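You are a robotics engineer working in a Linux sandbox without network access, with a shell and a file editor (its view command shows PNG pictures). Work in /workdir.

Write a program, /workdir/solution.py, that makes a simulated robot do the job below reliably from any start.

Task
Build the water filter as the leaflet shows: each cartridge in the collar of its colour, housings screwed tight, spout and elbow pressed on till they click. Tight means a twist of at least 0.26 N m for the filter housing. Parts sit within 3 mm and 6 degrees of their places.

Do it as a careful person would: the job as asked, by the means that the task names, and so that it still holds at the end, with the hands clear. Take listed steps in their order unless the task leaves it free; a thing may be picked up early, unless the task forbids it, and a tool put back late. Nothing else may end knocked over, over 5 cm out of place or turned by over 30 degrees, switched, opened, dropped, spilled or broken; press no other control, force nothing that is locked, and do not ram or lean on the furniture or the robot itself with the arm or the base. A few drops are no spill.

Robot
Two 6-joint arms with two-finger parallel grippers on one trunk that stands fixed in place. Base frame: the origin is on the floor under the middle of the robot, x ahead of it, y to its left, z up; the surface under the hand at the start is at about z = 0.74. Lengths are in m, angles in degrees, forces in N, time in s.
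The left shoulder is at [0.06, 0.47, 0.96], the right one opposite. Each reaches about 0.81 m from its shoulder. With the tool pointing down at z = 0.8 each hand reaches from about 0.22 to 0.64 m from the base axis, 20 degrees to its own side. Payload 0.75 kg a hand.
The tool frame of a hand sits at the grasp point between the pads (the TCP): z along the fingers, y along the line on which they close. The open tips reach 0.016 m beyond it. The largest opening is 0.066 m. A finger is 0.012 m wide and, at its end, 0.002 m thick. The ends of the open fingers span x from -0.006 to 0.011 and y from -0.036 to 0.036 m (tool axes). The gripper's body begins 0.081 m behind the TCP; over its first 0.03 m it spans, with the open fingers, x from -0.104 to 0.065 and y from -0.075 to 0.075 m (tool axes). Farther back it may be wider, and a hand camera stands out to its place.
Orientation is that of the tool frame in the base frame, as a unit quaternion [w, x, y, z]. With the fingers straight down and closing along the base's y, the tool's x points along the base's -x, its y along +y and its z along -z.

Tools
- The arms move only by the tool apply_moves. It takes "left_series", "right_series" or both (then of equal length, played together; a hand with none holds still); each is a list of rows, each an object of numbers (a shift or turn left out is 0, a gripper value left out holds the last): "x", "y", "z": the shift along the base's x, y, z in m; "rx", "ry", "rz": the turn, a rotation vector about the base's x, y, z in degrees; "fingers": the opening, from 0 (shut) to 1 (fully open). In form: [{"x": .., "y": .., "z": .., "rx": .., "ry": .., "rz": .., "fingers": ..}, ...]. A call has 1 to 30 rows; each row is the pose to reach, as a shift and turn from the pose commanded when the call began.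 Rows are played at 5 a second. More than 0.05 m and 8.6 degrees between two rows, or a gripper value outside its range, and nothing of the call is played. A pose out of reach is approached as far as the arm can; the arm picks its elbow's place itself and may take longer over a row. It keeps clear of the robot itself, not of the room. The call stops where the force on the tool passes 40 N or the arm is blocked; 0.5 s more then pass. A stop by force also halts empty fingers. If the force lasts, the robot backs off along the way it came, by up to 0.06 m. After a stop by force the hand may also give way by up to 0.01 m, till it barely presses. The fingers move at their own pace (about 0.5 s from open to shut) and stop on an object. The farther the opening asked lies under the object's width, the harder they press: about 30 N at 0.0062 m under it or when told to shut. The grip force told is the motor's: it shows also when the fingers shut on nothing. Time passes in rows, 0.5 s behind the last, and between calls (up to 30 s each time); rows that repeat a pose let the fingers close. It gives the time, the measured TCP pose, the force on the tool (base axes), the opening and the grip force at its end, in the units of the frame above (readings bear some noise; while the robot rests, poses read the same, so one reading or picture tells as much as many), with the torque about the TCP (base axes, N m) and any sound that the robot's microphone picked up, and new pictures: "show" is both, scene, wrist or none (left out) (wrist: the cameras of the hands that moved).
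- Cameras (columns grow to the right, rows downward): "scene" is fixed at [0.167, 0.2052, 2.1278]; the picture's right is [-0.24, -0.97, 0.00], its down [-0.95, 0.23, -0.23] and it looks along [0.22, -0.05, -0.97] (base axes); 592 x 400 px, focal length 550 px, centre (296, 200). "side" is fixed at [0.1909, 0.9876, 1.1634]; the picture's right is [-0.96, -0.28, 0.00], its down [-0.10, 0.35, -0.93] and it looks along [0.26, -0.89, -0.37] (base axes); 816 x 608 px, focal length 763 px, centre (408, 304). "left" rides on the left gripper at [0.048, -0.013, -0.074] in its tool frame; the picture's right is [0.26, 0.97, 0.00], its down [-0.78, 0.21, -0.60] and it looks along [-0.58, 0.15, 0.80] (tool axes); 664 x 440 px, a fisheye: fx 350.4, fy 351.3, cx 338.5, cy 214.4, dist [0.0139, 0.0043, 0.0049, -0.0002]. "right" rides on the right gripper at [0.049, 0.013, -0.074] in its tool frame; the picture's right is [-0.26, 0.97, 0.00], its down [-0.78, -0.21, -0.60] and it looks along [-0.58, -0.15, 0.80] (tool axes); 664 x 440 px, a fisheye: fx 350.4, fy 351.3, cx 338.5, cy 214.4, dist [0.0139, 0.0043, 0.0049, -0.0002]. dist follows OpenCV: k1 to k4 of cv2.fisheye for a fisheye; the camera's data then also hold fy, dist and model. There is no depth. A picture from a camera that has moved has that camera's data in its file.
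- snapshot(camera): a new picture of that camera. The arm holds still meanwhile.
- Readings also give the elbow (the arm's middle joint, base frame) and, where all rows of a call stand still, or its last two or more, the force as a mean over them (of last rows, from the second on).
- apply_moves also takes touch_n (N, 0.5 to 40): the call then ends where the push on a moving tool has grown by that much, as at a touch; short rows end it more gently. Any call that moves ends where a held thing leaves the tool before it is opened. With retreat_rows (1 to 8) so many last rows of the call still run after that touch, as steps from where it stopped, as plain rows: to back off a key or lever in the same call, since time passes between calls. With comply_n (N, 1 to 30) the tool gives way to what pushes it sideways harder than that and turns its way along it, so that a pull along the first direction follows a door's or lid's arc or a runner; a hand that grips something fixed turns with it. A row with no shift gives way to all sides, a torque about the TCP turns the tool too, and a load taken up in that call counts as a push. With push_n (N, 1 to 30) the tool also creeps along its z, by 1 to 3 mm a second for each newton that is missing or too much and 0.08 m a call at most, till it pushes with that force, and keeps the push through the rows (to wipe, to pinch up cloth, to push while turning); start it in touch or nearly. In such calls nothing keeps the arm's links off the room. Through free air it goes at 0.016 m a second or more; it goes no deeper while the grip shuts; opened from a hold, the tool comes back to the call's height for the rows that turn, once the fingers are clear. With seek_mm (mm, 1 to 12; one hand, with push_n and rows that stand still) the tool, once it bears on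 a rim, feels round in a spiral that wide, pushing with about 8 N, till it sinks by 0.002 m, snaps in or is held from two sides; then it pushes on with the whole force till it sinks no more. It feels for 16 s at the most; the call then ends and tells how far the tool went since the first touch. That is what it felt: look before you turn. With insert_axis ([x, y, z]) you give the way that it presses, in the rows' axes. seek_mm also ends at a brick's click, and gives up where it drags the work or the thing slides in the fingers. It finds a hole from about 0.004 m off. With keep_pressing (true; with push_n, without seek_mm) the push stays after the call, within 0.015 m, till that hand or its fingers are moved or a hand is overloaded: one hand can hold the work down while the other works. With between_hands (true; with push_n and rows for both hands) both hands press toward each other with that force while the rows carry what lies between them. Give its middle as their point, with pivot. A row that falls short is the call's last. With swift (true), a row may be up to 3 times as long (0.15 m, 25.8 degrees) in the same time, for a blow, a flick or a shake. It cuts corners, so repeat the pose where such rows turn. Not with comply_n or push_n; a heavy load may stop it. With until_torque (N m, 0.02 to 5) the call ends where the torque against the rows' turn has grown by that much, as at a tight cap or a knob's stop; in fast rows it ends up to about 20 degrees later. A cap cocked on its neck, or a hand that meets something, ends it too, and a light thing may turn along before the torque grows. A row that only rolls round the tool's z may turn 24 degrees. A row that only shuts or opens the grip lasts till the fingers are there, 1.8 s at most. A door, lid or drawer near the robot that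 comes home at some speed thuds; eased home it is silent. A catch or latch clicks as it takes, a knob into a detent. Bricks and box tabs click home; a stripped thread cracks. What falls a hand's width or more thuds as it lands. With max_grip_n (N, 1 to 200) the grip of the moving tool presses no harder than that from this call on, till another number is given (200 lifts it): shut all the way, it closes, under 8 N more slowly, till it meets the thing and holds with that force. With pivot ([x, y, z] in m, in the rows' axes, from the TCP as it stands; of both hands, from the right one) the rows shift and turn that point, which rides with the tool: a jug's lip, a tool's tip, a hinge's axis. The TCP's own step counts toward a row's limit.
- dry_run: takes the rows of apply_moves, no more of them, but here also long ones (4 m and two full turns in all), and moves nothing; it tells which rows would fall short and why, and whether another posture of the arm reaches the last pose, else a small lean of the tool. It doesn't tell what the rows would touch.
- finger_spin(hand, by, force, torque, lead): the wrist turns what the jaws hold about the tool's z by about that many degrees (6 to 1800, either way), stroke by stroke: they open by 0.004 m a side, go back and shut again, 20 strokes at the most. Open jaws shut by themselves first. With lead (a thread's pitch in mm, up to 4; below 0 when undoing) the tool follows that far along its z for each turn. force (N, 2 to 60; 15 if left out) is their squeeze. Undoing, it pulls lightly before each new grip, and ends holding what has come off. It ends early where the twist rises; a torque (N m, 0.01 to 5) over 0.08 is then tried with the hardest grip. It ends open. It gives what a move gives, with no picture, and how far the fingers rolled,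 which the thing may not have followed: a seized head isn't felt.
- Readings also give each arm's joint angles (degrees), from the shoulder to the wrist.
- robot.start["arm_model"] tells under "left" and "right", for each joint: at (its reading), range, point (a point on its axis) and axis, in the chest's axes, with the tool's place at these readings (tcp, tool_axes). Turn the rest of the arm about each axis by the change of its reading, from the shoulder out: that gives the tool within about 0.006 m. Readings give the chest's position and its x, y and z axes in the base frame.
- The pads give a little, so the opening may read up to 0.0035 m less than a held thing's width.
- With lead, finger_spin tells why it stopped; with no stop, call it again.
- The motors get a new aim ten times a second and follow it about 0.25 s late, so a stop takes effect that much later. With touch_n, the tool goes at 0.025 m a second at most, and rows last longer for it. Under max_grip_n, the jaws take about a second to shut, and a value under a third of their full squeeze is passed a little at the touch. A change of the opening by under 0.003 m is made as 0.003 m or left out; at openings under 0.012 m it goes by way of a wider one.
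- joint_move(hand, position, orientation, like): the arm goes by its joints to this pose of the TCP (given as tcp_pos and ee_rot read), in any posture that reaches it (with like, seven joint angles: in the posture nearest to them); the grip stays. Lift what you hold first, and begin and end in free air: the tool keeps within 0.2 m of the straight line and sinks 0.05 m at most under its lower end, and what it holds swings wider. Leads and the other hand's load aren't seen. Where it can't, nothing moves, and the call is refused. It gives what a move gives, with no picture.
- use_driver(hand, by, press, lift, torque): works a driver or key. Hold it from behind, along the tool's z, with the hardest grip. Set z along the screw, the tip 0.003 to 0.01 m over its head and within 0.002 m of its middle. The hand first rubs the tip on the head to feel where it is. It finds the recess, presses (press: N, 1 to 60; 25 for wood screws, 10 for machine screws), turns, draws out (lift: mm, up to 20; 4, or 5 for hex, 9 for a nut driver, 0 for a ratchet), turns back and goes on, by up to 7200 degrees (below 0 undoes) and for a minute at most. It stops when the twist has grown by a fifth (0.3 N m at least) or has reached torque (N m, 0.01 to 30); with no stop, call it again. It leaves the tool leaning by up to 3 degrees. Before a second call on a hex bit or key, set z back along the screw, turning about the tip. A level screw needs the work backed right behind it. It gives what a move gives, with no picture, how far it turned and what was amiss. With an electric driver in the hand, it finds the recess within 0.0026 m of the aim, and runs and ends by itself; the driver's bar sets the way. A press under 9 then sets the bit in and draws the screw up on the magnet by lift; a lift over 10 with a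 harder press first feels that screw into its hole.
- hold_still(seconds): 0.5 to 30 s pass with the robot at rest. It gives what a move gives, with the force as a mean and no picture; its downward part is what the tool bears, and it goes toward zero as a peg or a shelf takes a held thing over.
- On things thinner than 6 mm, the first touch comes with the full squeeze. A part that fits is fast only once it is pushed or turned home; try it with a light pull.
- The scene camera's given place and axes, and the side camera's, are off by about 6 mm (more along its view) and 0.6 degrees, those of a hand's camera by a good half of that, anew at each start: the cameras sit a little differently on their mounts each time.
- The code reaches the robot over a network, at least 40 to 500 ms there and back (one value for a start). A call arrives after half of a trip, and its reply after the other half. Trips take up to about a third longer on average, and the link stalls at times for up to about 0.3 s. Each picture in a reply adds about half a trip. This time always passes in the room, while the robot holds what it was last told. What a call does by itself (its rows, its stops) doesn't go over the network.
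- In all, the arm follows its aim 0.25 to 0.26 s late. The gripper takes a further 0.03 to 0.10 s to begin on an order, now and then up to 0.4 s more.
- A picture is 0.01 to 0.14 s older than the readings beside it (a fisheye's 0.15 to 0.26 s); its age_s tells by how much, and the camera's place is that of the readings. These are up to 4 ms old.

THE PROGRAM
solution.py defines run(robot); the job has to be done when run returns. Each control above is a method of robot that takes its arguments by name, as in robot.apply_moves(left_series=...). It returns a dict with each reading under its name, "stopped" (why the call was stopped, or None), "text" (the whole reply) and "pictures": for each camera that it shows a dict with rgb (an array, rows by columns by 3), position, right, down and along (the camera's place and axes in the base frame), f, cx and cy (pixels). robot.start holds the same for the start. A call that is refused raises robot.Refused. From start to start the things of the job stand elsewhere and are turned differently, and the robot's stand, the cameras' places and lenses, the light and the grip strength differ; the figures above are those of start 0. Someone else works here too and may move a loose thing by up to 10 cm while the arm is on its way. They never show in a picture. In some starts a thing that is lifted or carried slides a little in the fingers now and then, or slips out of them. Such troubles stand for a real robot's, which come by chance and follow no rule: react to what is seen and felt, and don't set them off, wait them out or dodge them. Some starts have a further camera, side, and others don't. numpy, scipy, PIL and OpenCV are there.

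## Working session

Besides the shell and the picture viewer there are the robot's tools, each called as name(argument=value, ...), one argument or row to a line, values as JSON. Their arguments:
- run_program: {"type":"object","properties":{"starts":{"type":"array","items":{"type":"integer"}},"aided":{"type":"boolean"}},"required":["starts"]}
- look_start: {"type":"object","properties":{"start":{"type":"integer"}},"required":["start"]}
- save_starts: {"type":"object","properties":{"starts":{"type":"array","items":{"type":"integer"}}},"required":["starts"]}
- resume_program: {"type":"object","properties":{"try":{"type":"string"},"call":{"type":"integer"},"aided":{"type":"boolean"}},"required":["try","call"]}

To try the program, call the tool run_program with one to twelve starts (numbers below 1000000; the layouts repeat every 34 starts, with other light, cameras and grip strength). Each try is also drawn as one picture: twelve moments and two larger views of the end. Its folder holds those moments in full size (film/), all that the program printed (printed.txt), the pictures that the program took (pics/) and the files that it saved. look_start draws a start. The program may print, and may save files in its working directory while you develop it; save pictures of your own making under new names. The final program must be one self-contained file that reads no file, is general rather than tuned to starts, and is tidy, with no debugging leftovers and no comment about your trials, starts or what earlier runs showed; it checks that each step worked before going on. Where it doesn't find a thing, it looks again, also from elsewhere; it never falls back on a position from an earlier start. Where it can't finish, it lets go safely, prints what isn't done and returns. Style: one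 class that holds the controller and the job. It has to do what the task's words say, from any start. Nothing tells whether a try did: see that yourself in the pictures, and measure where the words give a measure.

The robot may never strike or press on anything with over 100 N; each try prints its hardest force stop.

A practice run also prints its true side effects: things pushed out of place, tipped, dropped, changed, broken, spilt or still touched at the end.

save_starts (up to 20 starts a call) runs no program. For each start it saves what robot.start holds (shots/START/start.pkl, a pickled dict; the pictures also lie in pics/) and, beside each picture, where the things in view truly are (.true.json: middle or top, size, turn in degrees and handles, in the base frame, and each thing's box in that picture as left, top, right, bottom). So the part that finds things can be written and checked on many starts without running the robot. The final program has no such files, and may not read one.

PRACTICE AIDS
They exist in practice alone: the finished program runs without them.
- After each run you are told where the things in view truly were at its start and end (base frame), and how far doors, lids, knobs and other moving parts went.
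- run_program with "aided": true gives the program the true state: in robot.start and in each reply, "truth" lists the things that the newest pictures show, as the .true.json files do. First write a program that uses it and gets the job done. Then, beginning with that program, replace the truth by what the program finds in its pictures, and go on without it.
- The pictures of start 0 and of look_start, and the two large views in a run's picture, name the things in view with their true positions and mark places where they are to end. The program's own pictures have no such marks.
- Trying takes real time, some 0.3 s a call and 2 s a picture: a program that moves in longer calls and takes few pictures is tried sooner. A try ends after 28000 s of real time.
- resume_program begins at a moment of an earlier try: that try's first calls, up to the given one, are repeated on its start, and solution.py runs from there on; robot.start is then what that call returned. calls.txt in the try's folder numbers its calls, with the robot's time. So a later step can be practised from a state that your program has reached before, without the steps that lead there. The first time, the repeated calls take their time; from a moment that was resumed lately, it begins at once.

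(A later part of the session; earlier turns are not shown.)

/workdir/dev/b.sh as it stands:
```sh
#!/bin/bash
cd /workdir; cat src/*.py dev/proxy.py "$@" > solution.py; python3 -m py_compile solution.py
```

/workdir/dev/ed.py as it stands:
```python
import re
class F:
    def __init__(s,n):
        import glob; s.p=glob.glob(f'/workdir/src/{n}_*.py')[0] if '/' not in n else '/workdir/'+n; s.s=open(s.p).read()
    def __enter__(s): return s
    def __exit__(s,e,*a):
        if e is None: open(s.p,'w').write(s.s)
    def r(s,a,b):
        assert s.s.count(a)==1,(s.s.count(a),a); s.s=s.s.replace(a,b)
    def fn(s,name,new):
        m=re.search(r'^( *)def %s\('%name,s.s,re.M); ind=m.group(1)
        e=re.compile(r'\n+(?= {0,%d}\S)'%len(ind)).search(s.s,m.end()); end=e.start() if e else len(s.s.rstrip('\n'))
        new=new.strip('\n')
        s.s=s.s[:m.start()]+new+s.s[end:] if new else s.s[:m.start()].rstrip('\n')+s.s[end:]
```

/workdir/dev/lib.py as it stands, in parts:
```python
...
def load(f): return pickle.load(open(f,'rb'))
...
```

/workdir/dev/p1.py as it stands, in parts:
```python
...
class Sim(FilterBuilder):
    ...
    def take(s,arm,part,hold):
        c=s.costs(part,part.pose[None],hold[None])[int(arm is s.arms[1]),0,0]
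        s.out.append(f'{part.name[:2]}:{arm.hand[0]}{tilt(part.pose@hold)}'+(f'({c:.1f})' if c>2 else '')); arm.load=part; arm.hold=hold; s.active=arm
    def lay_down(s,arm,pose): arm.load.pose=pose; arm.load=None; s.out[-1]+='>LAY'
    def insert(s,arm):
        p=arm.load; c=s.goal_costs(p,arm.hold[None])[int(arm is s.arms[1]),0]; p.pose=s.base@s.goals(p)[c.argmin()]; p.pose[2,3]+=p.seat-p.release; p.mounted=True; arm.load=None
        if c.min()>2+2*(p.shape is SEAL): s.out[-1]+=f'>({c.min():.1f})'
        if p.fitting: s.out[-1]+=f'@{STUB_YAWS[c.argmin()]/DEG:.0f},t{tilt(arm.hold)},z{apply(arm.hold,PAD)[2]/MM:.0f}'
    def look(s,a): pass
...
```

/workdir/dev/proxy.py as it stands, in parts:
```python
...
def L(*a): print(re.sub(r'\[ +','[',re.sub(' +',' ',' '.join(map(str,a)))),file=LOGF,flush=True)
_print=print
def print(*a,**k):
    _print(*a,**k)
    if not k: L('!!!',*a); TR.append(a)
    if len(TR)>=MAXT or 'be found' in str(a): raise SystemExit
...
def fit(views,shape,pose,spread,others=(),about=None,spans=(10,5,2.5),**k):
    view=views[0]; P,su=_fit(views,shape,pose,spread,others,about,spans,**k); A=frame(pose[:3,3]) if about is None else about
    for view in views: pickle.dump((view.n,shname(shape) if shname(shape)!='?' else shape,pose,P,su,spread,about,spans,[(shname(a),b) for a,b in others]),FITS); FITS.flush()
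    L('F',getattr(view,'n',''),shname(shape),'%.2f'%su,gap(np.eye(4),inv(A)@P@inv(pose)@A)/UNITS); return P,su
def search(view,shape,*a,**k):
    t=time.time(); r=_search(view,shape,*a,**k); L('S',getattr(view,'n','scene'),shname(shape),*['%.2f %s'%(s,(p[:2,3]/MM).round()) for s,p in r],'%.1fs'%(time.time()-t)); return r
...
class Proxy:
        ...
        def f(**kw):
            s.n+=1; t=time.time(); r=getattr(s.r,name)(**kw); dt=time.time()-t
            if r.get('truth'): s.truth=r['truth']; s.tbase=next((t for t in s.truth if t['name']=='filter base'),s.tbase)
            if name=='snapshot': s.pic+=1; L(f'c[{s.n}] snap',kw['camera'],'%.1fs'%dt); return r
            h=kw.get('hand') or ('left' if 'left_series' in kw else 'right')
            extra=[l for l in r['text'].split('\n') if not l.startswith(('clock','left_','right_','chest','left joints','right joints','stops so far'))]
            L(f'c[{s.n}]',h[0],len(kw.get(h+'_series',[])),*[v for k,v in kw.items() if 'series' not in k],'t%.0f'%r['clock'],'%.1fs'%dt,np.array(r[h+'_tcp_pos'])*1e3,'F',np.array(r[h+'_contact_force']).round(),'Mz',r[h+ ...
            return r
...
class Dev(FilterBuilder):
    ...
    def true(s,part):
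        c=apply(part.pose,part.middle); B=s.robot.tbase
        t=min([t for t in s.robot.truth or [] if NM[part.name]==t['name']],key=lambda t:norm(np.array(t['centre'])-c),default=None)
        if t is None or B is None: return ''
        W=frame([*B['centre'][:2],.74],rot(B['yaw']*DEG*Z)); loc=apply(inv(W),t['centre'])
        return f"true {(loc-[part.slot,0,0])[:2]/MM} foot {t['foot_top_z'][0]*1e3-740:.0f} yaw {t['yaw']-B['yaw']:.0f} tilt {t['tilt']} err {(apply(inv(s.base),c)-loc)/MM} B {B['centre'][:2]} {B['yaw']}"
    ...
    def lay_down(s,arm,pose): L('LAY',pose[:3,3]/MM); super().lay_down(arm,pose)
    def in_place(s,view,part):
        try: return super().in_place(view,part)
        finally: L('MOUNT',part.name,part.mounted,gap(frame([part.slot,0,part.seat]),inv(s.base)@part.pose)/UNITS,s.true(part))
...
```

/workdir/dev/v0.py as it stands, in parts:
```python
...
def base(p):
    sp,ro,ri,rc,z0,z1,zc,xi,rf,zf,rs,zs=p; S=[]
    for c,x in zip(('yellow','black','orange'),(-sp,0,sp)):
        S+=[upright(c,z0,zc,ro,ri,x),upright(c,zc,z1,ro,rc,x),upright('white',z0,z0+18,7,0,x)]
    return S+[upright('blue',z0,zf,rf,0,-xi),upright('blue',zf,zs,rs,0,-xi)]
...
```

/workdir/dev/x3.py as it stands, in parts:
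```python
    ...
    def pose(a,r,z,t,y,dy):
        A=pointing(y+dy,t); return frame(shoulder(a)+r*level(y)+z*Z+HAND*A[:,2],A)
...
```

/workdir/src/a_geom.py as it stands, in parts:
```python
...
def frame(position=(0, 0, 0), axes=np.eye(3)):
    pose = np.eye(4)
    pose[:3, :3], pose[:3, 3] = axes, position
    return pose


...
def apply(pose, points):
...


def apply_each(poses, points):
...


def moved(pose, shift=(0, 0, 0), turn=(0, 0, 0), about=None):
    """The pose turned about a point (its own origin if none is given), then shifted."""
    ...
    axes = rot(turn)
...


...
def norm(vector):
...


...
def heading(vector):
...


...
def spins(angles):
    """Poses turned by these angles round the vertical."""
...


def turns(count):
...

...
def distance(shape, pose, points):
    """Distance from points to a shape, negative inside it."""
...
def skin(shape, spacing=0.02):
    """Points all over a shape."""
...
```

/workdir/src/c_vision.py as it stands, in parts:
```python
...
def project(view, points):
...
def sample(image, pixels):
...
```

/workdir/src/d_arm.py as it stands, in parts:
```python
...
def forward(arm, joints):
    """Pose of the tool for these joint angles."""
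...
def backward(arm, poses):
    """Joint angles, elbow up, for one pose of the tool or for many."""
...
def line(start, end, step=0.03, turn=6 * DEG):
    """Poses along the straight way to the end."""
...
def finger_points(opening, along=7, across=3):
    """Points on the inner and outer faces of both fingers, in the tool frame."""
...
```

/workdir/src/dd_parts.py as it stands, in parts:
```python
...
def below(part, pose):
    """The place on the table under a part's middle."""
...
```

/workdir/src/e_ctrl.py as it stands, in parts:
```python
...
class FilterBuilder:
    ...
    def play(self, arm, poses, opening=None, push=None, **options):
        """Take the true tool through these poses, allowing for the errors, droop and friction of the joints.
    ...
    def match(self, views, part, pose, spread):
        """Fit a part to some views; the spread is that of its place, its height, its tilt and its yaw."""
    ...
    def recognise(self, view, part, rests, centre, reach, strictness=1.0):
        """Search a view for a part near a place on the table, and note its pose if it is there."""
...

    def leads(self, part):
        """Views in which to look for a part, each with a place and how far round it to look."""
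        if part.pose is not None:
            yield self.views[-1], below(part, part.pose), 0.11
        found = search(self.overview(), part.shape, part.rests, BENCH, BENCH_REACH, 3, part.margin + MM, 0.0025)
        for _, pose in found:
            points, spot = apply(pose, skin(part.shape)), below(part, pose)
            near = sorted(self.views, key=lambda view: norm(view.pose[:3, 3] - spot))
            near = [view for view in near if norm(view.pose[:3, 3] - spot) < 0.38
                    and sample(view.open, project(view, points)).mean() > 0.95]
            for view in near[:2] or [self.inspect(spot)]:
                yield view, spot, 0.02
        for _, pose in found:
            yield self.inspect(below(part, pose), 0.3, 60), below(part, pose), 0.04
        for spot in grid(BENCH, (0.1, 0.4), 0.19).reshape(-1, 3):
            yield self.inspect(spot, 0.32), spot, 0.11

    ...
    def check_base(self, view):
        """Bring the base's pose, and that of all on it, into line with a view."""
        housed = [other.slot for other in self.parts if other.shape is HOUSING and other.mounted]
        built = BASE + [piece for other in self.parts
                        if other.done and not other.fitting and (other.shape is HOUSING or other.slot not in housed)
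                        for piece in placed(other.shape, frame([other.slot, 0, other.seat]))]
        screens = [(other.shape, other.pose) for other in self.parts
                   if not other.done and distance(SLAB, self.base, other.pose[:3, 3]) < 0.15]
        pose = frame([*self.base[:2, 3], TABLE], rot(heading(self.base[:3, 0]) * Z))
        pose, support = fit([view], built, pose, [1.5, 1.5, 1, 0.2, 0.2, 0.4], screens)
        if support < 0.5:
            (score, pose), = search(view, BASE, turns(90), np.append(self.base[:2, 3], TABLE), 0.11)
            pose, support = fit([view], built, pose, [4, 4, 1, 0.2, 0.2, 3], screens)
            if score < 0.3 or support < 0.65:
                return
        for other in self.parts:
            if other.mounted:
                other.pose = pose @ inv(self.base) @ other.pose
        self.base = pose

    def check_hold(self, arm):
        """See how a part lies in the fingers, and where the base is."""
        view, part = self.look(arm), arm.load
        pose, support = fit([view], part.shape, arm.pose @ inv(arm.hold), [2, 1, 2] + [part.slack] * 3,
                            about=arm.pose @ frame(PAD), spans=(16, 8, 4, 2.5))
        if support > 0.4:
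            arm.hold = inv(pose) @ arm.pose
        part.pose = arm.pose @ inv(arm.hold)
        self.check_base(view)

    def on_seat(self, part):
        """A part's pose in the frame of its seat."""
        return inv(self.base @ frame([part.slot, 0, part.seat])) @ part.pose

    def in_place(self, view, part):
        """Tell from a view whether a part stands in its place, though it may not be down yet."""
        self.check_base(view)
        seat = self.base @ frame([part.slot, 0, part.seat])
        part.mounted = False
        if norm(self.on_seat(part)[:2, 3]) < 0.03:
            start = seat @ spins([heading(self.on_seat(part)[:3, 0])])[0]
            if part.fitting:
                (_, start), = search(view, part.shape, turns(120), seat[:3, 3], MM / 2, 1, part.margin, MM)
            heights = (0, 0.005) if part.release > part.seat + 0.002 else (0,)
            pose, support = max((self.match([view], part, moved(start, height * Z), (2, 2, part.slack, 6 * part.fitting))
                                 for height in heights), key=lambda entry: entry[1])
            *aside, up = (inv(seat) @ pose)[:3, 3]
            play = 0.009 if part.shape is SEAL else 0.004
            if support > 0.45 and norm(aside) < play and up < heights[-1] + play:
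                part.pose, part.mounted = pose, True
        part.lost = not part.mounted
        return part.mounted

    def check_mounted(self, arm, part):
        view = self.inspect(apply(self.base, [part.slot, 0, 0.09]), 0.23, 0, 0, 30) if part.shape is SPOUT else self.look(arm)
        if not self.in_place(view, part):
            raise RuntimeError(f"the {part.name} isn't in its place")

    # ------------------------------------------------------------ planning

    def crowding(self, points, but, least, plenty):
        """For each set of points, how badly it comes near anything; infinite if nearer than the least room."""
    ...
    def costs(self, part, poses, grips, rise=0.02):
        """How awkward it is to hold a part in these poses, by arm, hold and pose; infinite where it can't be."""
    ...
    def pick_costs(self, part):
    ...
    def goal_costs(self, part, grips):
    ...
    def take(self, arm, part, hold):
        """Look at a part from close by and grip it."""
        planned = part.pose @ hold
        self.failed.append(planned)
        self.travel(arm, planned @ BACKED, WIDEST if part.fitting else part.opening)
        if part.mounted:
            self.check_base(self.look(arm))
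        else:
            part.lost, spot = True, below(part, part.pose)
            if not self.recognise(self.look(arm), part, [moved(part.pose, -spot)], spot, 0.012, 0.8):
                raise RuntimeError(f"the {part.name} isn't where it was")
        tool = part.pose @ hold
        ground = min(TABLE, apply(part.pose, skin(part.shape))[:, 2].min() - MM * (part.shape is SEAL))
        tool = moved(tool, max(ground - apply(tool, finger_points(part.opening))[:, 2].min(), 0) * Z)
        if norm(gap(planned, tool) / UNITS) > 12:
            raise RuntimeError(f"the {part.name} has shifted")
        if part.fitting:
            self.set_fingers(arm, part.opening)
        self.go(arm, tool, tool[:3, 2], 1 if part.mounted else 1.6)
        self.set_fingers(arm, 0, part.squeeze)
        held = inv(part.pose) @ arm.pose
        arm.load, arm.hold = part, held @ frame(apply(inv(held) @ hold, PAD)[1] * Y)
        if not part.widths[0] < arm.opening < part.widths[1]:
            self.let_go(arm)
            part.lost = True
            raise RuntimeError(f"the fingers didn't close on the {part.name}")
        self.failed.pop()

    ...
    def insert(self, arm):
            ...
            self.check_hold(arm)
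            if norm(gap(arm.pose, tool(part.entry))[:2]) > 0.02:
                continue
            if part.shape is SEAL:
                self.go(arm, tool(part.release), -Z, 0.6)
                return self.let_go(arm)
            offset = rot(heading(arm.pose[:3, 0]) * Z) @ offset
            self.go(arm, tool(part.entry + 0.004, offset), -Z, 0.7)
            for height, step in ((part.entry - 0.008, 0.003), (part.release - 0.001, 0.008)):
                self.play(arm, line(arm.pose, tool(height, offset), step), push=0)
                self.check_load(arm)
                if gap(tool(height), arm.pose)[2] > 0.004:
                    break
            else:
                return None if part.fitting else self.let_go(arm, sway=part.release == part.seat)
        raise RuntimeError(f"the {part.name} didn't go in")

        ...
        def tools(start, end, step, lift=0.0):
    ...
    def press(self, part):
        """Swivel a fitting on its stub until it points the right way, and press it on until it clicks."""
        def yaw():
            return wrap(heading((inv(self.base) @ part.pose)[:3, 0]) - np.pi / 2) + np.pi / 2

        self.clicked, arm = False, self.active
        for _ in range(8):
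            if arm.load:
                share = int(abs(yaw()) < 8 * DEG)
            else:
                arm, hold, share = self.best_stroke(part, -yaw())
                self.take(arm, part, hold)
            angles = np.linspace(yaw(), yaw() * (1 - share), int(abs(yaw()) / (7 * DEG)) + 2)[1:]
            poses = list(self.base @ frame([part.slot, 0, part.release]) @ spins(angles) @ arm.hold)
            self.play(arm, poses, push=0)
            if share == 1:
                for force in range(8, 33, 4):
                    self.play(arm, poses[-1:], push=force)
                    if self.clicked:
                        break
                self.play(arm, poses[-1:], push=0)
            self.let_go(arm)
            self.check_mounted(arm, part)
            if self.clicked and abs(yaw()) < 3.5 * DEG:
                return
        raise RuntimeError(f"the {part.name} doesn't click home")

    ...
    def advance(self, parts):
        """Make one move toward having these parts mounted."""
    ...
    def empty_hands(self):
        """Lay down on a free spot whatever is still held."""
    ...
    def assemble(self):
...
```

```bash
cd /workdir; cat > dev/e4.py <<'E'
from ed import F
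with F('dd') as f:
    f.fn('make_part','''
def make_part(name, shape, slot, heights, grips, widths, opening, slack, squeeze=200):
    """All that is known of a part beforehand; lengths are given in millimetres.

    The heights are those of its foot where it first meets the filter, where it is let go and where it ends.
    The widths bound what the fingers read when they hold it. The slack is the angle, in degrees, by which it
    may turn as it is gripped.
    """
    entry, release, seat = np.multiply(heights, MM)
    middle = (skin(shape).min(0) + skin(shape).max(0)) / 2
    fitting, lying = abs(slot) == STUB, []
    for face in (1, -1)[:(middle[2] > 0.01) * (1 + fitting)]:
        side = frame(axes=rot(face * (93 if shape is SPOUT else 90) * DEG * Y)) @ frame(-middle)
        lying += list(turns(72 if shape is SPOUT else 36) @ moved(side, -apply(side, skin(shape))[:, 2].min() * Z))
    rests = lying if shape is SPOUT else list(turns(24 if fitting else 1))
    fallen = [] if shape is SPOUT else lying or [frame(z * Z) for z in (0.014, DECK, 0.037)]
    fingers = np.vstack([finger_points(apart * MM, 25, 9) for apart in (widths[1] + 1, opening)])
    grips = [grip for grip in grips if distance(shape, inv(grip), fingers).min() > 0
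             and distance(shape, inv(grip), HAND_BODY).min() > 0.008]
    return SimpleNamespace(
        name=name, shape=shape, slot=slot, entry=entry, release=release, seat=seat, middle=middle, fitting=fitting,
        holds=np.array(grips), widths=np.multiply(widths, MM), opening=opening * MM, slack=slack, squeeze=squeeze,
        rests=rests, lying=lying, any_rests=rests + fallen, turns=turns(1) if fitting else TURNS,
        margin=0.008 if shape is SPOUT else 0.003, pose=None, lost=True, mounted=False, done=False)
''')
    f.fn('leaflet','''
def leaflet():
    """The parts of each step, in the leaflet's order."""
    slots, flat, steep = COLLARS.values(), (0, 12, 24, 32, 39), (0, 12, 24, 35, 45, 55, 65, 75)
    across = (45, 60, 75, 90, 105, 120, 135)
    seal = holds([(0, 24.9, 0), (0, -24.9, 0)], flat)
    cartridge = holds([90 * Z], steep) + holds([55 * Z], across)
    housing = holds([104 * Z], steep) + holds([65 * Z], across)
    spout = holds([z * Z for z in (21, 46, 75, 105)], (45, 53, 62, 70, 78, 90), range(0, 360, 20)) + [
        piece.pose @ frame((piece.length / 2 - 0.1) * Z) @ hold
        for piece in SPOUT[1:] for hold in holds([101 * Z], across, (0, 180))]
    elbow = holds([20 * Z], (0, 20, 35, 43, 50), range(6, 360, 12))
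    return [
        [make_part("seal", SEAL, slot, (39.5, 39.5, 26), seal, (2, 9), 24, 6) for slot in slots],
        [make_part(colour + " cartridge", CARTRIDGES[colour], slot, (44, 26, 26), cartridge, (36, 44), 62, 2)
         for colour, slot in COLLARS.items()],
        [make_part("centring ring", RING, slot, (137, 126, 126), holds([6 * Z], flat), (41, 49), 60, 5, squeeze=15)
         for slot in slots],
        [make_part("housing", HOUSING, slot, (138, 37, 32), housing, (51, 59), 66, 0.5) for slot in slots],
        [make_part("spout", SPOUT, STUB, (45, 31, 30), spout, (4, 26), 34, 4),
         make_part("elbow", ELBOW, -STUB, (45, 31, 30), elbow, (18, 26), 38, 4)]]
''')
with F('d') as f:
    f.r('''STIFFNESS = ''','''RUN_UP = np.array([0.25, 0.45, 0.6, 0.35, 0.35, 0.6])   # degrees by which joints start short of a goal
STIFFNESS = ''')
with F('e') as f:
    f.r('''        short = [forward(arm, joints - lag * senses) for lag in (0.7, 0.15)]
''','')
    f.r('''            elif not self.play(arm, line(arm.pose, short[0], 0.02) + short):
                raise RuntimeError(f"the {arm.hand} hand was held up")
''','''            else:
                path = backward(arm, np.array(line(arm.pose, goal, 0.02) + [goal]))
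                path -= np.linspace(1, 0.3, len(path))[:, None] * RUN_UP * senses
                if not self.play(arm, [forward(arm, step) for step in path]):
                    raise RuntimeError(f"the {arm.hand} hand was held up")
''')
    f.fn('check_load','''
    def check_load(self, arm):
        """Notice a part that has slipped out; it and all that it may have hit have to be looked at again."""
        part = arm.load
        if part and arm.opening < max(part.widths[0] - 0.004, 0.002):
            part.pose, part.lost, part.mounted, arm.load = arm.pose @ inv(arm.hold), True, False, None
            raise RuntimeError(f"the {part.name} isn't in the fingers")
''')
    f.r('''least_score, least_support = strictness * np.array((0.4, 0.3) if part.shape is SPOUT else (0.15, 0.7))''',
        '''least_score, least_support = strictness * np.array((0.4, 0.5) if part.shape is SPOUT else (0.15, 0.7))''')
    f.r('''                part.pose, support = max((self.match(views, part, moved(part.pose, nearer * (view.pose[:3, 3] - centre)),
                                                     (9, 9, 12, 9)) for nearer in (-0.01, 0.02)), key=lambda entry: entry[1])
''','''                part.pose, support = self.match(views, part, part.pose, (5, 4, 7, 3))
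''')
    f.r('''        rests = np.array(part.rests[::6]) if part.shape is SPOUT else TURNS[::2]
''','''        lying = part.lying[::6 if part.shape is SPOUT else 3] if part.shape is SPOUT or part.pose[2, 2] < 0.5 else []
        rests = np.array(lying + ([] if part.shape is SPOUT else list(TURNS[::2])))
''')
    f.r('''        self.take(self.arms[side], part, part.turns[picks[side, grip].argmin()] @ part.holds[grip])
''','''        part.pose = part.pose @ part.turns[picks[side, grip].argmin()]
        self.take(self.arms[side], part, part.holds[grip])
''')
E
cd dev; python3 e4.py; cd ..; (python3 dev/p1.py $(seq 0 16) > /tmp/o1 &  python3 dev/p1.py $(seq 17 33) > /tmp/o2; wait); cat /tmp/o1 /tmp/o2 | uniq | sed 's/ el:.*//'
```

```text
Still running in the background as job /tmp/bash_jobs.1000/00264b758ae6 (pid 6298).
```

```bash
cat /tmp/o1 /tmp/o2 | uniq | sed 's/ el:.*//'
```

```text
0 37s sp:l-31>(4.1)@105,t62,z21 ~r45z105 ~r45z105
1 37s sp:r3>LAY sp:r40>(5.6)@120,t-53,z21 ~r45z105 ~r-45z105
2 27s sp:r3>LAY ce:r-24 ho:l0~l0/260 ho:r-24~l24/130 ho:l45~l0/260 sp:r-31>(4.6)@105,t62,z21 ~r45z105 ~r45z75
3 32s sp:r-3>LAY sp:l40>(4.2)@105,t-53,z21 ~l-45z120 ~r45z120
4 23s sp:r-31>(4.6)@105,t62,z21 ~r45z105 ~r45z120
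5 25s sp:r3>LAY ce:l12 ce:r-32 ho:l0~l0/260 ho:l24~l0/260 ho:r45~l0/260 sp:r-31>(4.4)@105,t62,z21 ~r45z105 ~r-52z140
6 31s sp:r3>LAY sp:r-31>(4.6)@105,t62,z21 ~r45z105 ~l45z120
7 28s sp:r27>LAY sp:r-31>(4.6)@105,t62,z21 ~r45z105 ~r45z120
8 22s sp:r40>(4.5)@120,t-53,z21 ~r45z105 ~r45z75
9 38s sp:r-36>(4.3)@75,t62,z21 ~l-52z140 ~r45z75
10 22s sp:r-3>LAY sp:r-31>(4.7)@105,t62,z21 ~r45z105 ~l45z120
11 56s sp:l23>LAY sp:r-31>(4.5)@105,t62,z21 ~r45z120 ~r45z120
12 45s sp:r3>LAY sp:r40>(4.8)@105,t-53,z21 ~r45z120 ~r-45z105
13 31s sp:r27>LAY sp:r-31>(4.6)@105,t62,z21 ~r45z105 ~r45z120
14 40s sp:r3>LAY sp:r40>(5.2)@105,t-53,z21 ~r45z105 ~l45z120
15 34s sp:r-31>(4.3)@105,t62,z21 ~l45z120 ~r45z105
Trying again: no hand can get at the centring ring.
16 13s too many tries
17 46s sp:l-3>LAY sp:l40>(4.2)@105,t-53,z21 ~r45z105 ~r45z105 ~r45z75
18 47s sp:r3>LAY sp:r40>(4.7)@105,t-53,z21 ~r45z105 ~r-45z105
19 26s sp:r40>(4.4)@105,t-53,z21 ~r45z105 ~r45z120
20 30s sp:r3>LAY sp:r-31>(4.6)@105,t62,z21 ~r45z105 ~r45z120
21 35s sp:r-20>LAY sp:r-31>(4.5)@105,t62,z21 ~r45z105 ~r45z120
22 42s sp:r12>LAY ho:r0~r0/260 ho:r35~l0/260 ho:r-24~l24/130 sp:r-31>(4.9)@105,t62,z21 ~r45z120 ~r-45z105
23 38s sp:l12>LAY sp:r-31>(4.6)@105,t62,z21 ~r45z105 ~r-45z120
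24 33s sp:r3>LAY sp:r40>(5.0)@120,t-53,z21 ~r45z120 ~r45z120
Trying again: no hand can get at the housing.
25 16s too many tries
26 35s sp:r-3>LAY sp:l-31>(4.1)@105,t62,z21 ~r45z105 ~r45z105
27 37s sp:r-3>LAY ce:r-24 ce:l32 ho:l35~l0/260 ho:r24~l24/130 ho:r45~l0/260 sp:r-31>(4.7)@105,t62,z21 ~r45z105 ~r45z120
Trying again: no hand can get at the spout.
28 44s too many tries
29 37s sp:r-3>LAY sp:r-31>(4.5)@105,t62,z21 ~r45z105 ~r45z75
30 29s sp:r-23>(5.5)@210,t70,z21 ~r45z120 ~r45z105 ~r-45z120 ~r-45z105
31 40s sp:r27>LAY sp:l-31>(4.1)@105,t62,z21 ~r45z105 ~r-45z75
32 32s sp:r3(7.1)>LAY ho:l12~l0/260 ho:r35~l0/260 sp:l44(3.2)>(4.6)@90,t-53,z21 ~l-52z140 ~r45z82
33 23s sp:r-30>(5.1)@120,t70,z21 ~r45z120 ~r45z75
```

```bash
cd /workdir; cat dev/p2.py | head -30; cat > dev/p3.py <<'E'
__name__='x'; exec(open('/workdir/dev/p1.py').read())
for n in map(int,sys.argv[1:]):
    s=Sim(n,0); last=[]
    of=s.fetch
    def fetch(part,aside=False):
        try: return of(part,aside)
        except RuntimeError: last.append((part,aside)); raise SystemExit
    s.fetch=fetch
    try: s.assemble()
    except SystemExit: pass
    if not last: print(n,'ok',*s.out); continue
    p,aside=last[0]; print(n,*s.out[-3:],p.name,aside,p.pose[:3,3],p.pose[:3,2],'pick',s.pick_costs(p).min((1,2)),'goal',s.goal_costs(p,p.holds).min((1,2)),'base',s.base[:3,3],p.slot)
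    for o in s.parts:
        if o is not p and distance(o.shape,o.pose,apply(p.pose,skin(p.shape))).min()<.1: print('   ',o.name,o.mounted,(o.pose[:2,3]/MM).round(),round(distance(o.shape,o.pose,apply(p.pose,skin(p.shape))).min()/MM))
    d=s.danger; s.danger=0*d; print('  no danger',s.pick_costs(p).min((1,2))); th=s.things; s.things=lambda but=None:[]; print('  no things',s.pick_costs(p).min((1,2)))
E
python3 dev/p3.py 16 25 28
```

```text
exec(open('/workdir/dev/p1.py').read().split("if __name__")[0])
for n in map(int,sys.argv[1:]):
    s=Sim(n,0); p=s.parts[-2]
    for q in s.parts[:-2]: q.pose=s.base@frame([q.slot,0,q.seat])
    print(n,(apply(s.base,[STUB,0,0])[:2]*1e3).round(),end=' ')
    for z in (21,44):
        H=np.array(holds([(0,0,z)],(45,52,57,62,68,75),(0,180)))
        H=np.array([g for g in H if distance(SPOUT,inv(g),HAND_BODY).min()>.008])
        c=s.costs(p,s.base@s.goals(p),H,.029)
        print('| z',z,end=': ')
        for k in range(len(STUB_YAWS)):
            m=c[...,k]; a,h=np.unravel_index(m.argmin(),m.shape)
            if m.min()<9 and k<10: print(f'{STUB_YAWS[k]/DEG:.0f}{"lr"[a]}{tilt(H[h])}:{m.min():.1f}',end=' ')
    print()
16 ye:l0 ce:r-12 ce:r-24(2.9) centring ring False [0.26 0.09 0.74] [0. 0. 1.] pick [inf inf] goal [ 0. inf] base [0.37 0.11 0.74] -0.082
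    seal True [370. 113.] 63
    seal True [363.  31.] 70
    black cartridge True [370. 113.] 70
    orange cartridge True [363.  31.] 77
  no danger [inf inf]
  no things [0.23 0.39]
25 ho:r24>LAY ho:l12~l0/260 ho:r55~l35/87 housing False [0.71 0.06 0.74] [0. 0. 1.] pick [inf inf] goal [0.26  inf] base [0.55 0.14 0.74] 0.0
  no danger [inf inf]
  no things [3.36  inf]
28 ho:r45~l24/130 ho:r55>LAY ho:l0~l0/260 spout False [0.61 0.06 0.75] [ 0.12 -0.99 -0.05] pick [inf inf] goal [14.56  1.73] base [0.49 0.06 0.74] 0.143
    seal True [486.  58.] 88
    seal True [485. -24.] 64
    black cartridge True [486.  58.] 95
    orange cartridge True [485. -24.] 71
    housing True [485. -24.] 65
    housing True [486.  58.] 89
  no danger [inf inf]
  no things [inf inf]
```

```bash
cd /workdir; cat > dev/e5.py <<'E'
from ed import F
with F('dd') as f:
    f.r("piece.pose @ frame((piece.length / 2 - 0.1) * Z) @ hold\n","piece.pose @ frame((piece.length / 2 - 0.1) * Z) @ hold @ frame(-2.5 * MM * Z)\n")
    f.r("holds([101 * Z], across","holds([100 * Z], across")
    f.r("lost=True, mounted=False","lost=True, hemmed=False, mounted=False")
with F('e') as f:
    f.r("def crowding(self, points, but, least, plenty):","def crowding(self, points, things, least, plenty):")
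    f.r("        for shape, pose in self.things(but):\n            corners","        for shape, pose in things:\n            corners")
    f.r('''    def costs(self, part, poses, grips, rise=0.02):
        """How awkward it is to hold a part in these poses, by arm, hold and pose; infinite where it can't be."""
''','''    def costs(self, part, poses, grips, rise=0.02, later=False):
        """How awkward it is to hold a part in these poses, by arm, hold and pose; infinite where it can't be.

        "later" asks how it will be once the housings stand on the base.
        """
        things = self.things(part) + [(HOUSING, self.base @ frame([x, 0, 0.032])) for x in COLLARS.values() if later]
''')
    f.r("self.crowding(apply_each(tools[able], fingers), part,","self.crowding(apply_each(tools[able], fingers), things,")
    f.r("self.crowding(body, part,","self.crowding(body, things,")
    f.r("self.crowding(points, part, 0.01","self.crowding(points, self.things(part), 0.01")
    f.fn('pick_costs','''
    def pick_costs(self, part, later=False):
        return self.costs(part, part.pose @ part.turns, part.holds, later=later)
''')
    f.r('''        lying = part.lying[::6 if part.shape is SPOUT else 3] if part.shape is SPOUT or part.pose[2, 2] < 0.5 else []
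        rests = np.array(lying + ([] if part.shape is SPOUT else list(TURNS[::2])))
''','''        toppled = part.lying[::3] if part.pose[2, 2] < 0.5 else []
        rests = np.array(part.lying[::6] if part.shape is SPOUT else [*TURNS[::2], *toppled])
''')
    f.r('''            lying = self.costs(part, poses, part.holds)
            first = here[..., None] + (lying if grips is part.holds else self.costs(part, poses, grips))
            second = (there[..., None] + lying).min((0, 1)).clip(max=50)
            total = crowding + first.min((0, 1)) + (second if part.fitting else second.min())
''','''            laid = self.costs(part, poses, part.holds, later=part.shape is not SEAL)
            first = here[..., None] + (laid if grips is part.holds else self.costs(part, poses, grips))
            second = (there[..., None] + laid).min((0, 1)).clip(max=50)
            if not part.fitting:        # standing, a round part can be gripped from any side
                second[poses[:, 2, 2] > 0.5] = second[poses[:, 2, 2] > 0.5].min(initial=50)
            total = crowding + first.min((0, 1)) + second
''')
    f.r('''        self.danger = np.pad(0.6 * maximum_filter(chance, 3) + 0.4 * maximum_filter(chance, 5), 1)
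''','''        self.danger = np.pad(0.6 * maximum_filter(chance, 3) + 0.4 * maximum_filter(chance, 5), 1)
''')
    f.r('''        part.pose = pose

    def fetch''','''        part.pose, part.hemmed = pose, False

    def fetch''')
    f.fn('in_the_way','''
    def in_the_way(self, part):
        """A loose part to be put aside first: it lies on this one, crowds it, or will soon be out of reach."""
        loose = [other for other in self.parts if other is not part and not other.mounted]
        above = np.vstack([apply(part.pose, skin(part.shape)) + z * Z for z in (0.006, 0.012, 0.02, 0.03)])
        room = [distance(other.shape, other.pose, above).min() for other in loose]
        if loose and (min(room) < 0.003 or min(room) < 0.07 and self.pick_costs(part).min() == np.inf):
            return loose[np.argmin(room)]
        hemmed = [other for other in loose if other.hemmed and not part.hemmed and part.shape is not SEAL]
        return next((other for other in hemmed if self.pick_costs(other).min() < 7), None)
''')
    f.fn('assemble','''
    def assemble(self):
        for part in self.parts:
            part.hemmed = self.pick_costs(part, later=True).min() > max(5, min(self.pick_costs(part).min() + 3, 50))
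        troubles = []
        for _ in range(70):
            waiting = [[part for part in step if not part.done] for step in self.steps]
            if not any(waiting):
                return
            try:
                self.empty_hands()
                self.advance(next(filter(None, waiting)))
            except (RuntimeError, self.robot.Refused) as trouble:
                troubles.append(str(trouble))
                if troubles.count(troubles[-1]) > 7:
                    raise
                print(f"Trying again: {trouble}.")
        raise RuntimeError("too many tries")
''')
E
cd dev; python3 e5.py; cd ..; sed -i 's/def lay_down(s,arm,pose): arm.load.pose=pose;/def lay_down(s,arm,pose): arm.load.hemmed=False; arm.load.pose=pose;/' dev/p1.py;  (ALL=1 python3 dev/p1.py 16 28 > /tmp/o1 &  ALL=1 python3 dev/p1.py 25 3 > /tmp/o2; wait); cat /tmp/o1 /tmp/o2 | uniq
```

```text
16 54s se:l-12 se:l-12 se:l-24 ce:l-12>LAY bl:l0 or:l0 ye:l0 ce:l0 ce:r-12 ce:l-12(3.4) ho:l12~l0/260 ho:r24~l0/260 ho:r35~l0/260 sp:r3>LAY sp:r-31>(7.7)@210,t62,z21 ~r-45z105 ~r45z105 ~l45z122 ~r-45z105 el:l-35>(2.4)@75,t-35,z20 ~l35z20
28 35s se:l12 se:l12 se:r24 ye:l0 or:l24 bl:l24 ce:l0 ce:l24 ce:r12 ho:r24~r24/87 ho:r45~l24/130 ho:r55>LAY ho:l0~l0/260 sp:r31>LAY sp:r-31>(4.7)@105,t62,z21 ~r45z105 ~l45z122 el:l35@0,t35,z20
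Trying again: no hand can get at the housing.
25 12s se:l12 se:l12 se:l-12 bl:l24 or:l24 ye:l35 ce:l0 ce:l24 ce:l32 ho:r24>LAY ho:l12~l0/260 ho:r55~l35/87 no hand can get at the housing
3 39s se:l12 se:l12 se:l-12 ye:l0 or:l0 bl:l-35(2.7) ce:l0 ce:l24 ce:r24 ho:l12~l0/260 ho:r35~l0/260 ho:r0>LAY ho:l12~l0/260 sp:r-3>LAY sp:l40>(4.2)@105,t-53,z21 ~l-45z122 ~r45z122 el:l35@0,t35,z20
```

```bash
cd /workdir; cat > dev/p4.py <<'E'
__name__='x'; exec(open('/workdir/dev/p1.py').read())
for n in map(int,sys.argv[1:]):
    s=Sim(n,0); o=[]
    for p in s.parts:
        a,b=s.pick_costs(p).min(),s.pick_costs(p,True).min()
        if max(a,b)>4: o.append('%s(%d,%d) %.1f/%.1f'%(p.name[:3],*p.pose[:2,3]/MM,a,b))
    if o: print(n,*o)
s=Sim(25,0); p=[p for p in s.parts if p.pose[0,3]>.7 and p.shape is HOUSING][0]; T=s.things(p)
for i,t in enumerate(T):
    s.things=lambda but=None:[t]; print(t[0][0].colour,(t[1][:2,3]/MM).round(),s.pick_costs(p).min().round(1),end='; ')
E
python3 dev/p4.py $(seq 0 33)
```

```text
6 sea(637,75) 3.9/inf
10 cen(324,79) inf/inf
14 cen(514,100) 2.9/inf
15 cen(621,69) inf/inf
16 sea(241,174) 0.8/4.3 cen(261,91) 0.2/inf
21 sea(555,235) 0.5/6.1 spo(621,-232) inf/inf
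25 hou(712,64) inf/inf
27 elb(583,134) 4.8/inf
31 spo(443,-42) 9.6/10.3
32 sea(235,400) inf/inf spo(434,-124) 7.1/7.1
red [380. 409.] 3.4; red [445. 311.] 3.4; red [421. 197.] 3.4; plain [730. 280.] 3.4; plain [653. 190.] inf; plain [456. 398.] 3.4; green [429.  65.] 3.4; green [448. -36.] 3.4; green [ 399. -115.] 3.4; glass [662. -30.] 3.4; glass [ 637. -181.] 3.4; chrome [ 347. -213.] 3.4; blue [725. 425.] 3.4; blue [548. 141.] 3.4; 
```

```bash
cd /workdir; cat > dev/e6.py <<'E'
from ed import F
with F('dd') as f:
    f.r("hemmed=False","early_moves=0")
with F('e') as f:
    f.r("part.pose, part.hemmed = pose, False","part.pose, part.early_moves = pose, 0")
    f.r('''            part.hemmed = self.pick_costs(part, later=True).min() > max(5, min(self.pick_costs(part).min() + 3, 50))
''','''            if self.pick_costs(part, later=True).min() > np.clip(self.pick_costs(part).min() + 3, 5, 50):
                part.early_moves = 3
''')
    f.r('''    def assemble(self):
        for part in self.parts:
''','''    def assemble(self):
        for part in sum(self.steps[1:], []):
''')
    f.fn('in_the_way','''
    def blocker(self, part):
        """The loose part that lies on this one, or without which this one could be gripped."""
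        above = np.vstack([apply(part.pose, skin(part.shape)) + z * Z for z in (0.006, 0.012, 0.02, 0.03)])
        loose = [(distance(other.shape, other.pose, above).min(), other) for other in self.parts
                 if other is not part and not other.mounted]
        cost = min(self.pick_costs(part).min(), 99)
        for room, other in sorted(loose, key=lambda entry: entry[0])[:4]:
            other.lost = True
            blocks = room < 0.003 or cost > 8 and self.pick_costs(part).min() < cost - 4
            other.lost = False
            if blocks and self.pick_costs(other).min() < np.inf:
                return other
        return None

    def in_the_way(self, part):
        """A part to be put aside before this one is mounted: one that blocks it, or that the filter will block."""
        for other in self.parts:
            if other.early_moves and not part.early_moves and not other.mounted and part.shape is not SEAL:
                first = self.blocker(other) or other
                if self.pick_costs(first).min() < np.inf:
                    other.early_moves -= 1
                    return first
        return self.blocker(part)
''')
    f.fn('in_place','''
    def in_place(self, view, part):
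        """Tell from a view whether a part stands in its place, though it may not be down yet."""
        self.check_base(view)
        seat = self.base @ frame([part.slot, 0, part.seat])
        part.mounted = False
        if norm(self.on_seat(part)[:2, 3]) < 0.03:
            start = seat @ spins([heading(self.on_seat(part)[:3, 0])])[0]
            starts, spread = [start, moved(start, 0.005 * Z)][:1 + (part.release > part.seat + 0.002)], (2, 2)
            if part.shape is SPOUT:
                starts, spread = start @ spins(DEG * np.array([0, -25, 25])), (0.8, 1.5)
            elif part.fitting:
                starts, spread = [search(view, ELBOW, turns(120), seat[:3, 3], MM / 2, step=MM)[0][1]], (0.8, 1.5)
            spread = np.repeat([*spread, part.slack / (1 + part.fitting), 10 * part.fitting], [2, 1, 2, 1])
            about = frame(apply(seat, part.middle * (not part.fitting)))
            screens = self.screens([view], apply(seat, part.middle), part)
            pose, support = max((fit([view], part.shape, start, spread, screens, about) for start in starts),
                                key=lambda entry: entry[1])
            *aside, up = (inv(starts[-1]) @ pose)[:3, 3]
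            play = 0.009 if part.shape is SEAL else 0.004
            if support > (0.6 if part.shape is SPOUT else 0.45) and norm(aside) < play and up < play:
                part.pose, part.mounted = pose, True
        part.lost = not part.mounted
        return part.mounted
''')
    f.r('''            part.lost, spot = True, below(part, part.pose)
            if not self.recognise(self.look(arm), part, [moved(part.pose, -spot)], spot, 0.012, 0.8):
                raise RuntimeError(f"the {part.name} isn't where it was")
''','''            self.confirm(self.look(arm), part)
''')
    f.r('''    def leads(self, part):''','''    def confirm(self, view, part):
        """Correct the pose of a loose part from a close view."""
        part.lost, spot = True, below(part, part.pose)
        if part.shape is SPOUT:
            part.pose, support = self.match([view], part, part.pose, (3, 1.2, 1.2, 2))
            part.lost = support < 0.55
        else:
            self.recognise(view, part, turns(24 if part.fitting else 1) @ moved(part.pose, -spot), spot, 0.012, 0.8)
        if part.lost:
            raise RuntimeError(f"the {part.name} isn't where it was")

    def leads(self, part):''')
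    f.r("1 if part.mounted else 1.6)","1 if part.mounted else 1.6 if part.opening < 0.061 else 2.2)")
    f.r('''        if support < 0.5:
            (score, pose), = search(view, BASE''','''        if support < 0.5 and sample(view.open, project(view, apply(pose, skin(BASE)))).mean() > 0.3:
            (score, pose), = search(view, BASE''')
    f.r('''            if score < 0.3 or support < 0.65:
                return
        for other''','''            support *= score > 0.3 and support > 0.65
        if support < 0.5:
            return
        for other''')
    f.fn('check_hold','''
    def check_hold(self, arm):
        """See how a part lies in the fingers, in which it may have slid down, and where the base is."""
        view, part = self.look(arm), arm.load
        spread = [2.5, 0.6, 1.5, 3, 5, 1.5] if part.shape is SPOUT else [2, 1, 2] + [part.slack] * 3
        best = 0.4
        for slid in (0, 0.005, 0.01):
            pose, support = fit([view], part.shape, moved(arm.pose @ inv(arm.hold), -slid * Z), spread,
                                about=arm.pose @ frame(PAD), spans=(16, 8, 4, 2.5))
            if support > best:
                part.pose, best = pose, support + 0.15
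            if best > 0.85:
                break
        if best > 0.4:
            arm.hold = inv(part.pose) @ arm.pose
        part.pose = arm.pose @ inv(arm.hold)
        self.check_base(view)
''')
    f.r("            if share == 1:\n","            if share == 1 or part.shape is SPOUT:\n")
    f.r('''arm.pose @ inv(arm.hold), True, False, None
''','''arm.pose @ inv(arm.hold), True, False, None
            housed = [other.slot for other in self.parts if other.shape is HOUSING and other.done]
            for other in self.parts:
                exposed = not other.mounted or other.slot not in housed and not other.fitting
                high = min(part.middle[2] / 0.03, (apply(other.pose, other.middle)[2] - TABLE) / 0.04) > 1
                if exposed and high and norm(gap(part.pose, other.pose)[:2]) < 0.16:
                    other.lost, other.done = True, False
''')
    f.r('''            for height, step in ((part.entry - 0.008, 0.003), (part.release - 0.001, 0.008)):
''','''            for height, step in ((part.entry - 0.007, 0.003), (part.release - 0.001, 0.008)):
''')
E
cd dev; python3 e6.py; cd ..; sed -i 's/hemmed=False/early_moves=0/' dev/p1.py; python3 - <<'E'
import sys; sys.path.insert(0,'/workdir/dev')
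from ed import F
with F('dev/proxy.py') as f:
    f.r("    def screw(s,p)","""    def check_hold(s,arm): super().check_hold(arm); L('HOLD',arm.load.name,'tilt %.1f'%(np.arccos(arm.load.pose[2,2].clip(-1,1))/DEG),s.true(arm.load))
    def screw(s,p)""")
    f.r("('pose','lost','mounted','done','slot')","('pose','lost','mounted','done','slot','early_moves') if hasattr(p,k)")
    f.r("MAXT=6","MAXT=8")
E
ALL=1 python3 dev/p1.py 25 & ALL=1 python3 dev/p1.py 32; wait; python3 dev/chk.py; dev/b.sh
```

```text
25 25s se:l12 se:l12 se:l-12 bl:l24>LAY ho:l75(3.4)>LAY bl:l12 or:l24 ye:l35 ce:l0 ce:l24 ce:l32 ho:l12~l0/260 ho:r24>LAY ho:l-12~l12/130 ho:r55~l24/72 sp:r-31>(4.4)@105,t62,z21 ~r45z122 ~r45z105 el:l35@0,t35,z20
32 43s se:l12 se:l12 or:l0>LAY se:l-32(2.6) or:l0 bl:l0 ye:l0 ce:l0 ce:l-12 ce:r24 ho:l0~l0/260 sp:r3(7.1)>LAY ho:l12~l0/260 ho:r35~l0/260 sp:l44(3.2)>(4.6)@90,t-53,z21 ~l-52z140 ~r45z83 el:l43@0,t43,z20
UNUSED __init__
lines 1512 long 3
```

run_program(
  starts=[7,8,11],
  aided=true,
)

```text
start 7: the program ran to its end; ended at 796 s after 445 calls; force stops 0; side effects: none; picture: runs/032_start7/film.png
truly, at the start (base frame, m): filter base middle [0.453, 0.11, 0.763], turned -90.0 degrees; housing seal middle [0.342, 0.394, 0.743], turned 119.0 degrees; sediment cartridge middle [0.545, 0.329, 0.795], turned -124.0 degrees; centring ring middle [0.316, 0.103, 0.746], turned 125.0 degrees; housing seal middle [0.452, 0.348, 0.743], turned 74.0 degrees; carbon cartridge middle [0.582, 0.185, 0.795], turned 99.0 degrees; centring ring middle [0.312, -0.008, 0.746], turned -159.0 degrees; housing seal middle [0.345, 0.236, 0.743], turned 180.0 degrees; resin cartridge middle [0.626, 0.392, 0.795], turned 117.0 degrees; centring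 ring middle [0.317, -0.098, 0.746], turned 104.0 degrees; filter housing middle [0.582, 0.101, 0.798], turned 67.0 degrees; filter housing middle [0.611, 0.006, 0.798], turned 145.0 degrees; filter housing middle [0.667, -0.114, 0.798], turned -105.0 degrees; inlet elbow middle [0.306, 0.301, 0.755], turned 171.0 degrees; swivel spout middle [0.581, -0.078, 0.749], turned -157.0 degrees; spout holder middle [0.454, -0.119, 0.751], turned -104.0 degrees
truly, at the end (base frame, m): filter base middle [0.453, 0.11, 0.763], turned -90.0 degrees; housing seal middle [0.454, 0.11, 0.769], turned 74.0 degrees; sediment cartridge middle [0.453, 0.192, 0.821], turned -109.0 degrees; centring ring middle [0.454, 0.192, 0.872], turned 125.0 degrees; housing seal middle [0.453, 0.028, 0.769], turned 10.0 degrees; carbon cartridge middle [0.453, 0.11, 0.821], turned 158.0 degrees; centring ring middle [0.453, 0.109, 0.872], turned -129.0 degrees; housing seal middle [0.452, 0.192, 0.769], turned 148.0 degrees; resin cartridge middle [0.453, 0.031, 0.823], turned 148.0 degrees; centring ring middle [0.452, 0.035, 0.873], turned 102.0 degrees; filter housing middle [0.453, 0.192, 0.83], turned 132.0 degrees; filter housing middle [0.611, 0.006, 0.798], turned 145.0 degrees; filter housing middle [0.453, 0.032, 0.833], turned -56.0 degrees; inlet elbow middle [0.306, 0.301, 0.755], turned 171.0 degrees; swivel spout middle [0.581, -0.078, 0.749], turned -157.0 degrees; grind ring middle [0.593, 0.55, 0.76], turned -90.0 degrees
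Trying again: the housing isn't in its place.
Trying again: a housing can't be found.

start 8: the program ran to its end; ended at 1184 s after 694 calls; force stops 1, the hardest at 40 N; side effects: none; picture: runs/032_start8/film.png
truly, at the start (base frame, m): filter base middle [0.424, 0.171, 0.763], turned -94.0 degrees; housing seal middle [0.369, 0.461, 0.743], turned -23.0 degrees; sediment cartridge middle [0.581, 0.402, 0.795], turned -95.0 degrees; centring ring middle [0.319, 0.061, 0.746], turned 20.0 degrees; housing seal middle [0.544, 0.298, 0.743], turned 140.0 degrees; carbon cartridge middle [0.651, 0.429, 0.795], turned -163.0 degrees; centring ring middle [0.346, -0.138, 0.746], turned 17.0 degrees; housing seal middle [0.312, 0.138, 0.743], turned -82.0 degrees; resin cartridge middle [0.543, 0.213, 0.795], turned -71.0 degrees; centring ring middle [0.308, -0.019, 0.746], turned 82.0 degrees; filter housing middle [0.557, 0.125, 0.798], turned 67.0 degrees; filter housing middle [0.538, 0.017, 0.798], turned 5.0 degrees; filter housing middle [0.596, -0.108, 0.798], turned -177.0 degrees; inlet elbow middle [0.633, 0.275, 0.755], turned 109.0 degrees; swivel spout middle [0.514, -0.117, 0.749], turned 67.0 degrees; knurled clamp nut middle [0.393, -0.235, 0.753], turned -90.0 degrees
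truly, at the end (base frame, m): filter base middle [0.424, 0.171, 0.763], turned -94.0 degrees; housing seal middle [0.42, 0.089, 0.769], turned 139.0 degrees; sediment cartridge middle [0.429, 0.254, 0.821], turned -143.0 degrees; centring ring middle [0.429, 0.253, 0.872], turned 33.0 degrees; housing seal middle [0.429, 0.253, 0.769], turned -132.0 degrees; carbon cartridge middle [0.424, 0.171, 0.821], turned 164.0 degrees; centring ring middle [0.419, 0.09, 0.872], turned -30.0 degrees; housing seal middle [0.424, 0.171, 0.769], turned -73.0 degrees; resin cartridge middle [0.42, 0.09, 0.821], turned -164.0 degrees; centring ring middle [0.424, 0.171, 0.872], turned 109.0 degrees; filter housing middle [0.429, 0.253, 0.83], turned 85.0 degrees; filter housing middle [0.419, 0.089, 0.83], turned -37.0 degrees; filter housing middle [0.424, 0.171, 0.83], turned 142.0 degrees; inlet elbow middle [0.633, 0.275, 0.755], turned 109.0 degrees; swivel spout middle [0.39, 0.03, 0.848], turned -94.0 degrees; leaflet middle [0.789, 0.134, 0.873], turned -95.0 degrees
Trying again: the spout didn't go in.
Trying again: the fingers didn't close on the spout.
Trying again: the elbow has shifted.
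Trying again: the elbow has shifted.
Trying again: the elbow has shifted.
Trying again: the elbow has shifted.
Trying again: the elbow has shifted.
Trying again: the elbow has shifted.

start 11: the program ran to its end; ended at 1847 s after 1019 calls; force stops 0; side effects: none; picture: runs/032_start11/film.png
truly, at the start (base frame, m): filter base middle [0.451, 0.094, 0.763], turned -94.0 degrees; housing seal middle [0.332, 0.272, 0.743], turned 118.0 degrees; sediment cartridge middle [0.544, 0.31, 0.795], turned -25.0 degrees; centring ring middle [0.317, -0.015, 0.746], turned 113.0 degrees; housing seal middle [0.418, 0.317, 0.743], turned 98.0 degrees; carbon cartridge middle [0.407, 0.442, 0.795], turned 51.0 degrees; centring ring middle [0.32, -0.24, 0.746], turned 91.0 degrees; housing seal middle [0.334, 0.129, 0.743], turned -99.0 degrees; resin cartridge middle [0.567, 0.43, 0.795], turned -105.0 degrees; centring ring middle [0.442, -0.203, 0.746], turned -92.0 degrees; filter housing middle [0.586, 0.06, 0.798], turned 174.0 degrees; filter housing middle [0.592, 0.164, 0.798], turned 107.0 degrees; filter housing middle [0.647, -0.091, 0.798], turned 49.0 degrees; inlet elbow middle [0.312, 0.371, 0.755], turned 75.0 degrees; swivel spout middle [0.344, 0.034, 0.756], turned 173.0 degrees; knurled clamp nut middle [0.393, -0.285, 0.753], turned -90.0 degrees
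truly, at the end (base frame, m): filter base middle [0.449, 0.094, 0.763], turned -95.0 degrees; housing seal middle [0.45, 0.094, 0.769], turned 114.0 degrees; sediment cartridge middle [0.457, 0.176, 0.821], turned -105.0 degrees; centring ring middle [0.456, 0.175, 0.872], turned 124.0 degrees; housing seal middle [0.457, 0.175, 0.769], turned 106.0 degrees; carbon cartridge middle [0.45, 0.095, 0.821], turned 132.0 degrees; centring ring middle [0.449, 0.095, 0.872], turned -173.0 degrees; housing seal middle [0.442, 0.013, 0.769], turned -103.0 degrees; resin cartridge middle [0.443, 0.012, 0.821], turned -127.0 degrees; centring ring middle [0.443, 0.013, 0.872], turned 36.0 degrees; filter housing middle [0.457, 0.176, 0.83], turned 176.0 degrees; filter housing middle [0.449, 0.094, 0.83], turned 83.0 degrees; filter housing middle [0.442, 0.013, 0.83], turned 49.0 degrees; inlet elbow middle [0.312, 0.371, 0.755], turned 75.0 degrees; swivel spout middle [0.341, -0.152, 0.749], turned -88.0 degrees; knurled clamp nut middle [0.393, -0.285, 0.753], turned -90.0 degrees
Trying again: the orange cartridge isn't where it was.
Trying again: the orange cartridge isn't where it was.
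Trying again: the centring ring has shifted.
Trying again: the spout didn't go in.
Trying again: the spout didn't go in.
Trying again: the spout isn't where it was.
Trying again: the spout didn't go in.
Trying again: the spout has shifted.
```

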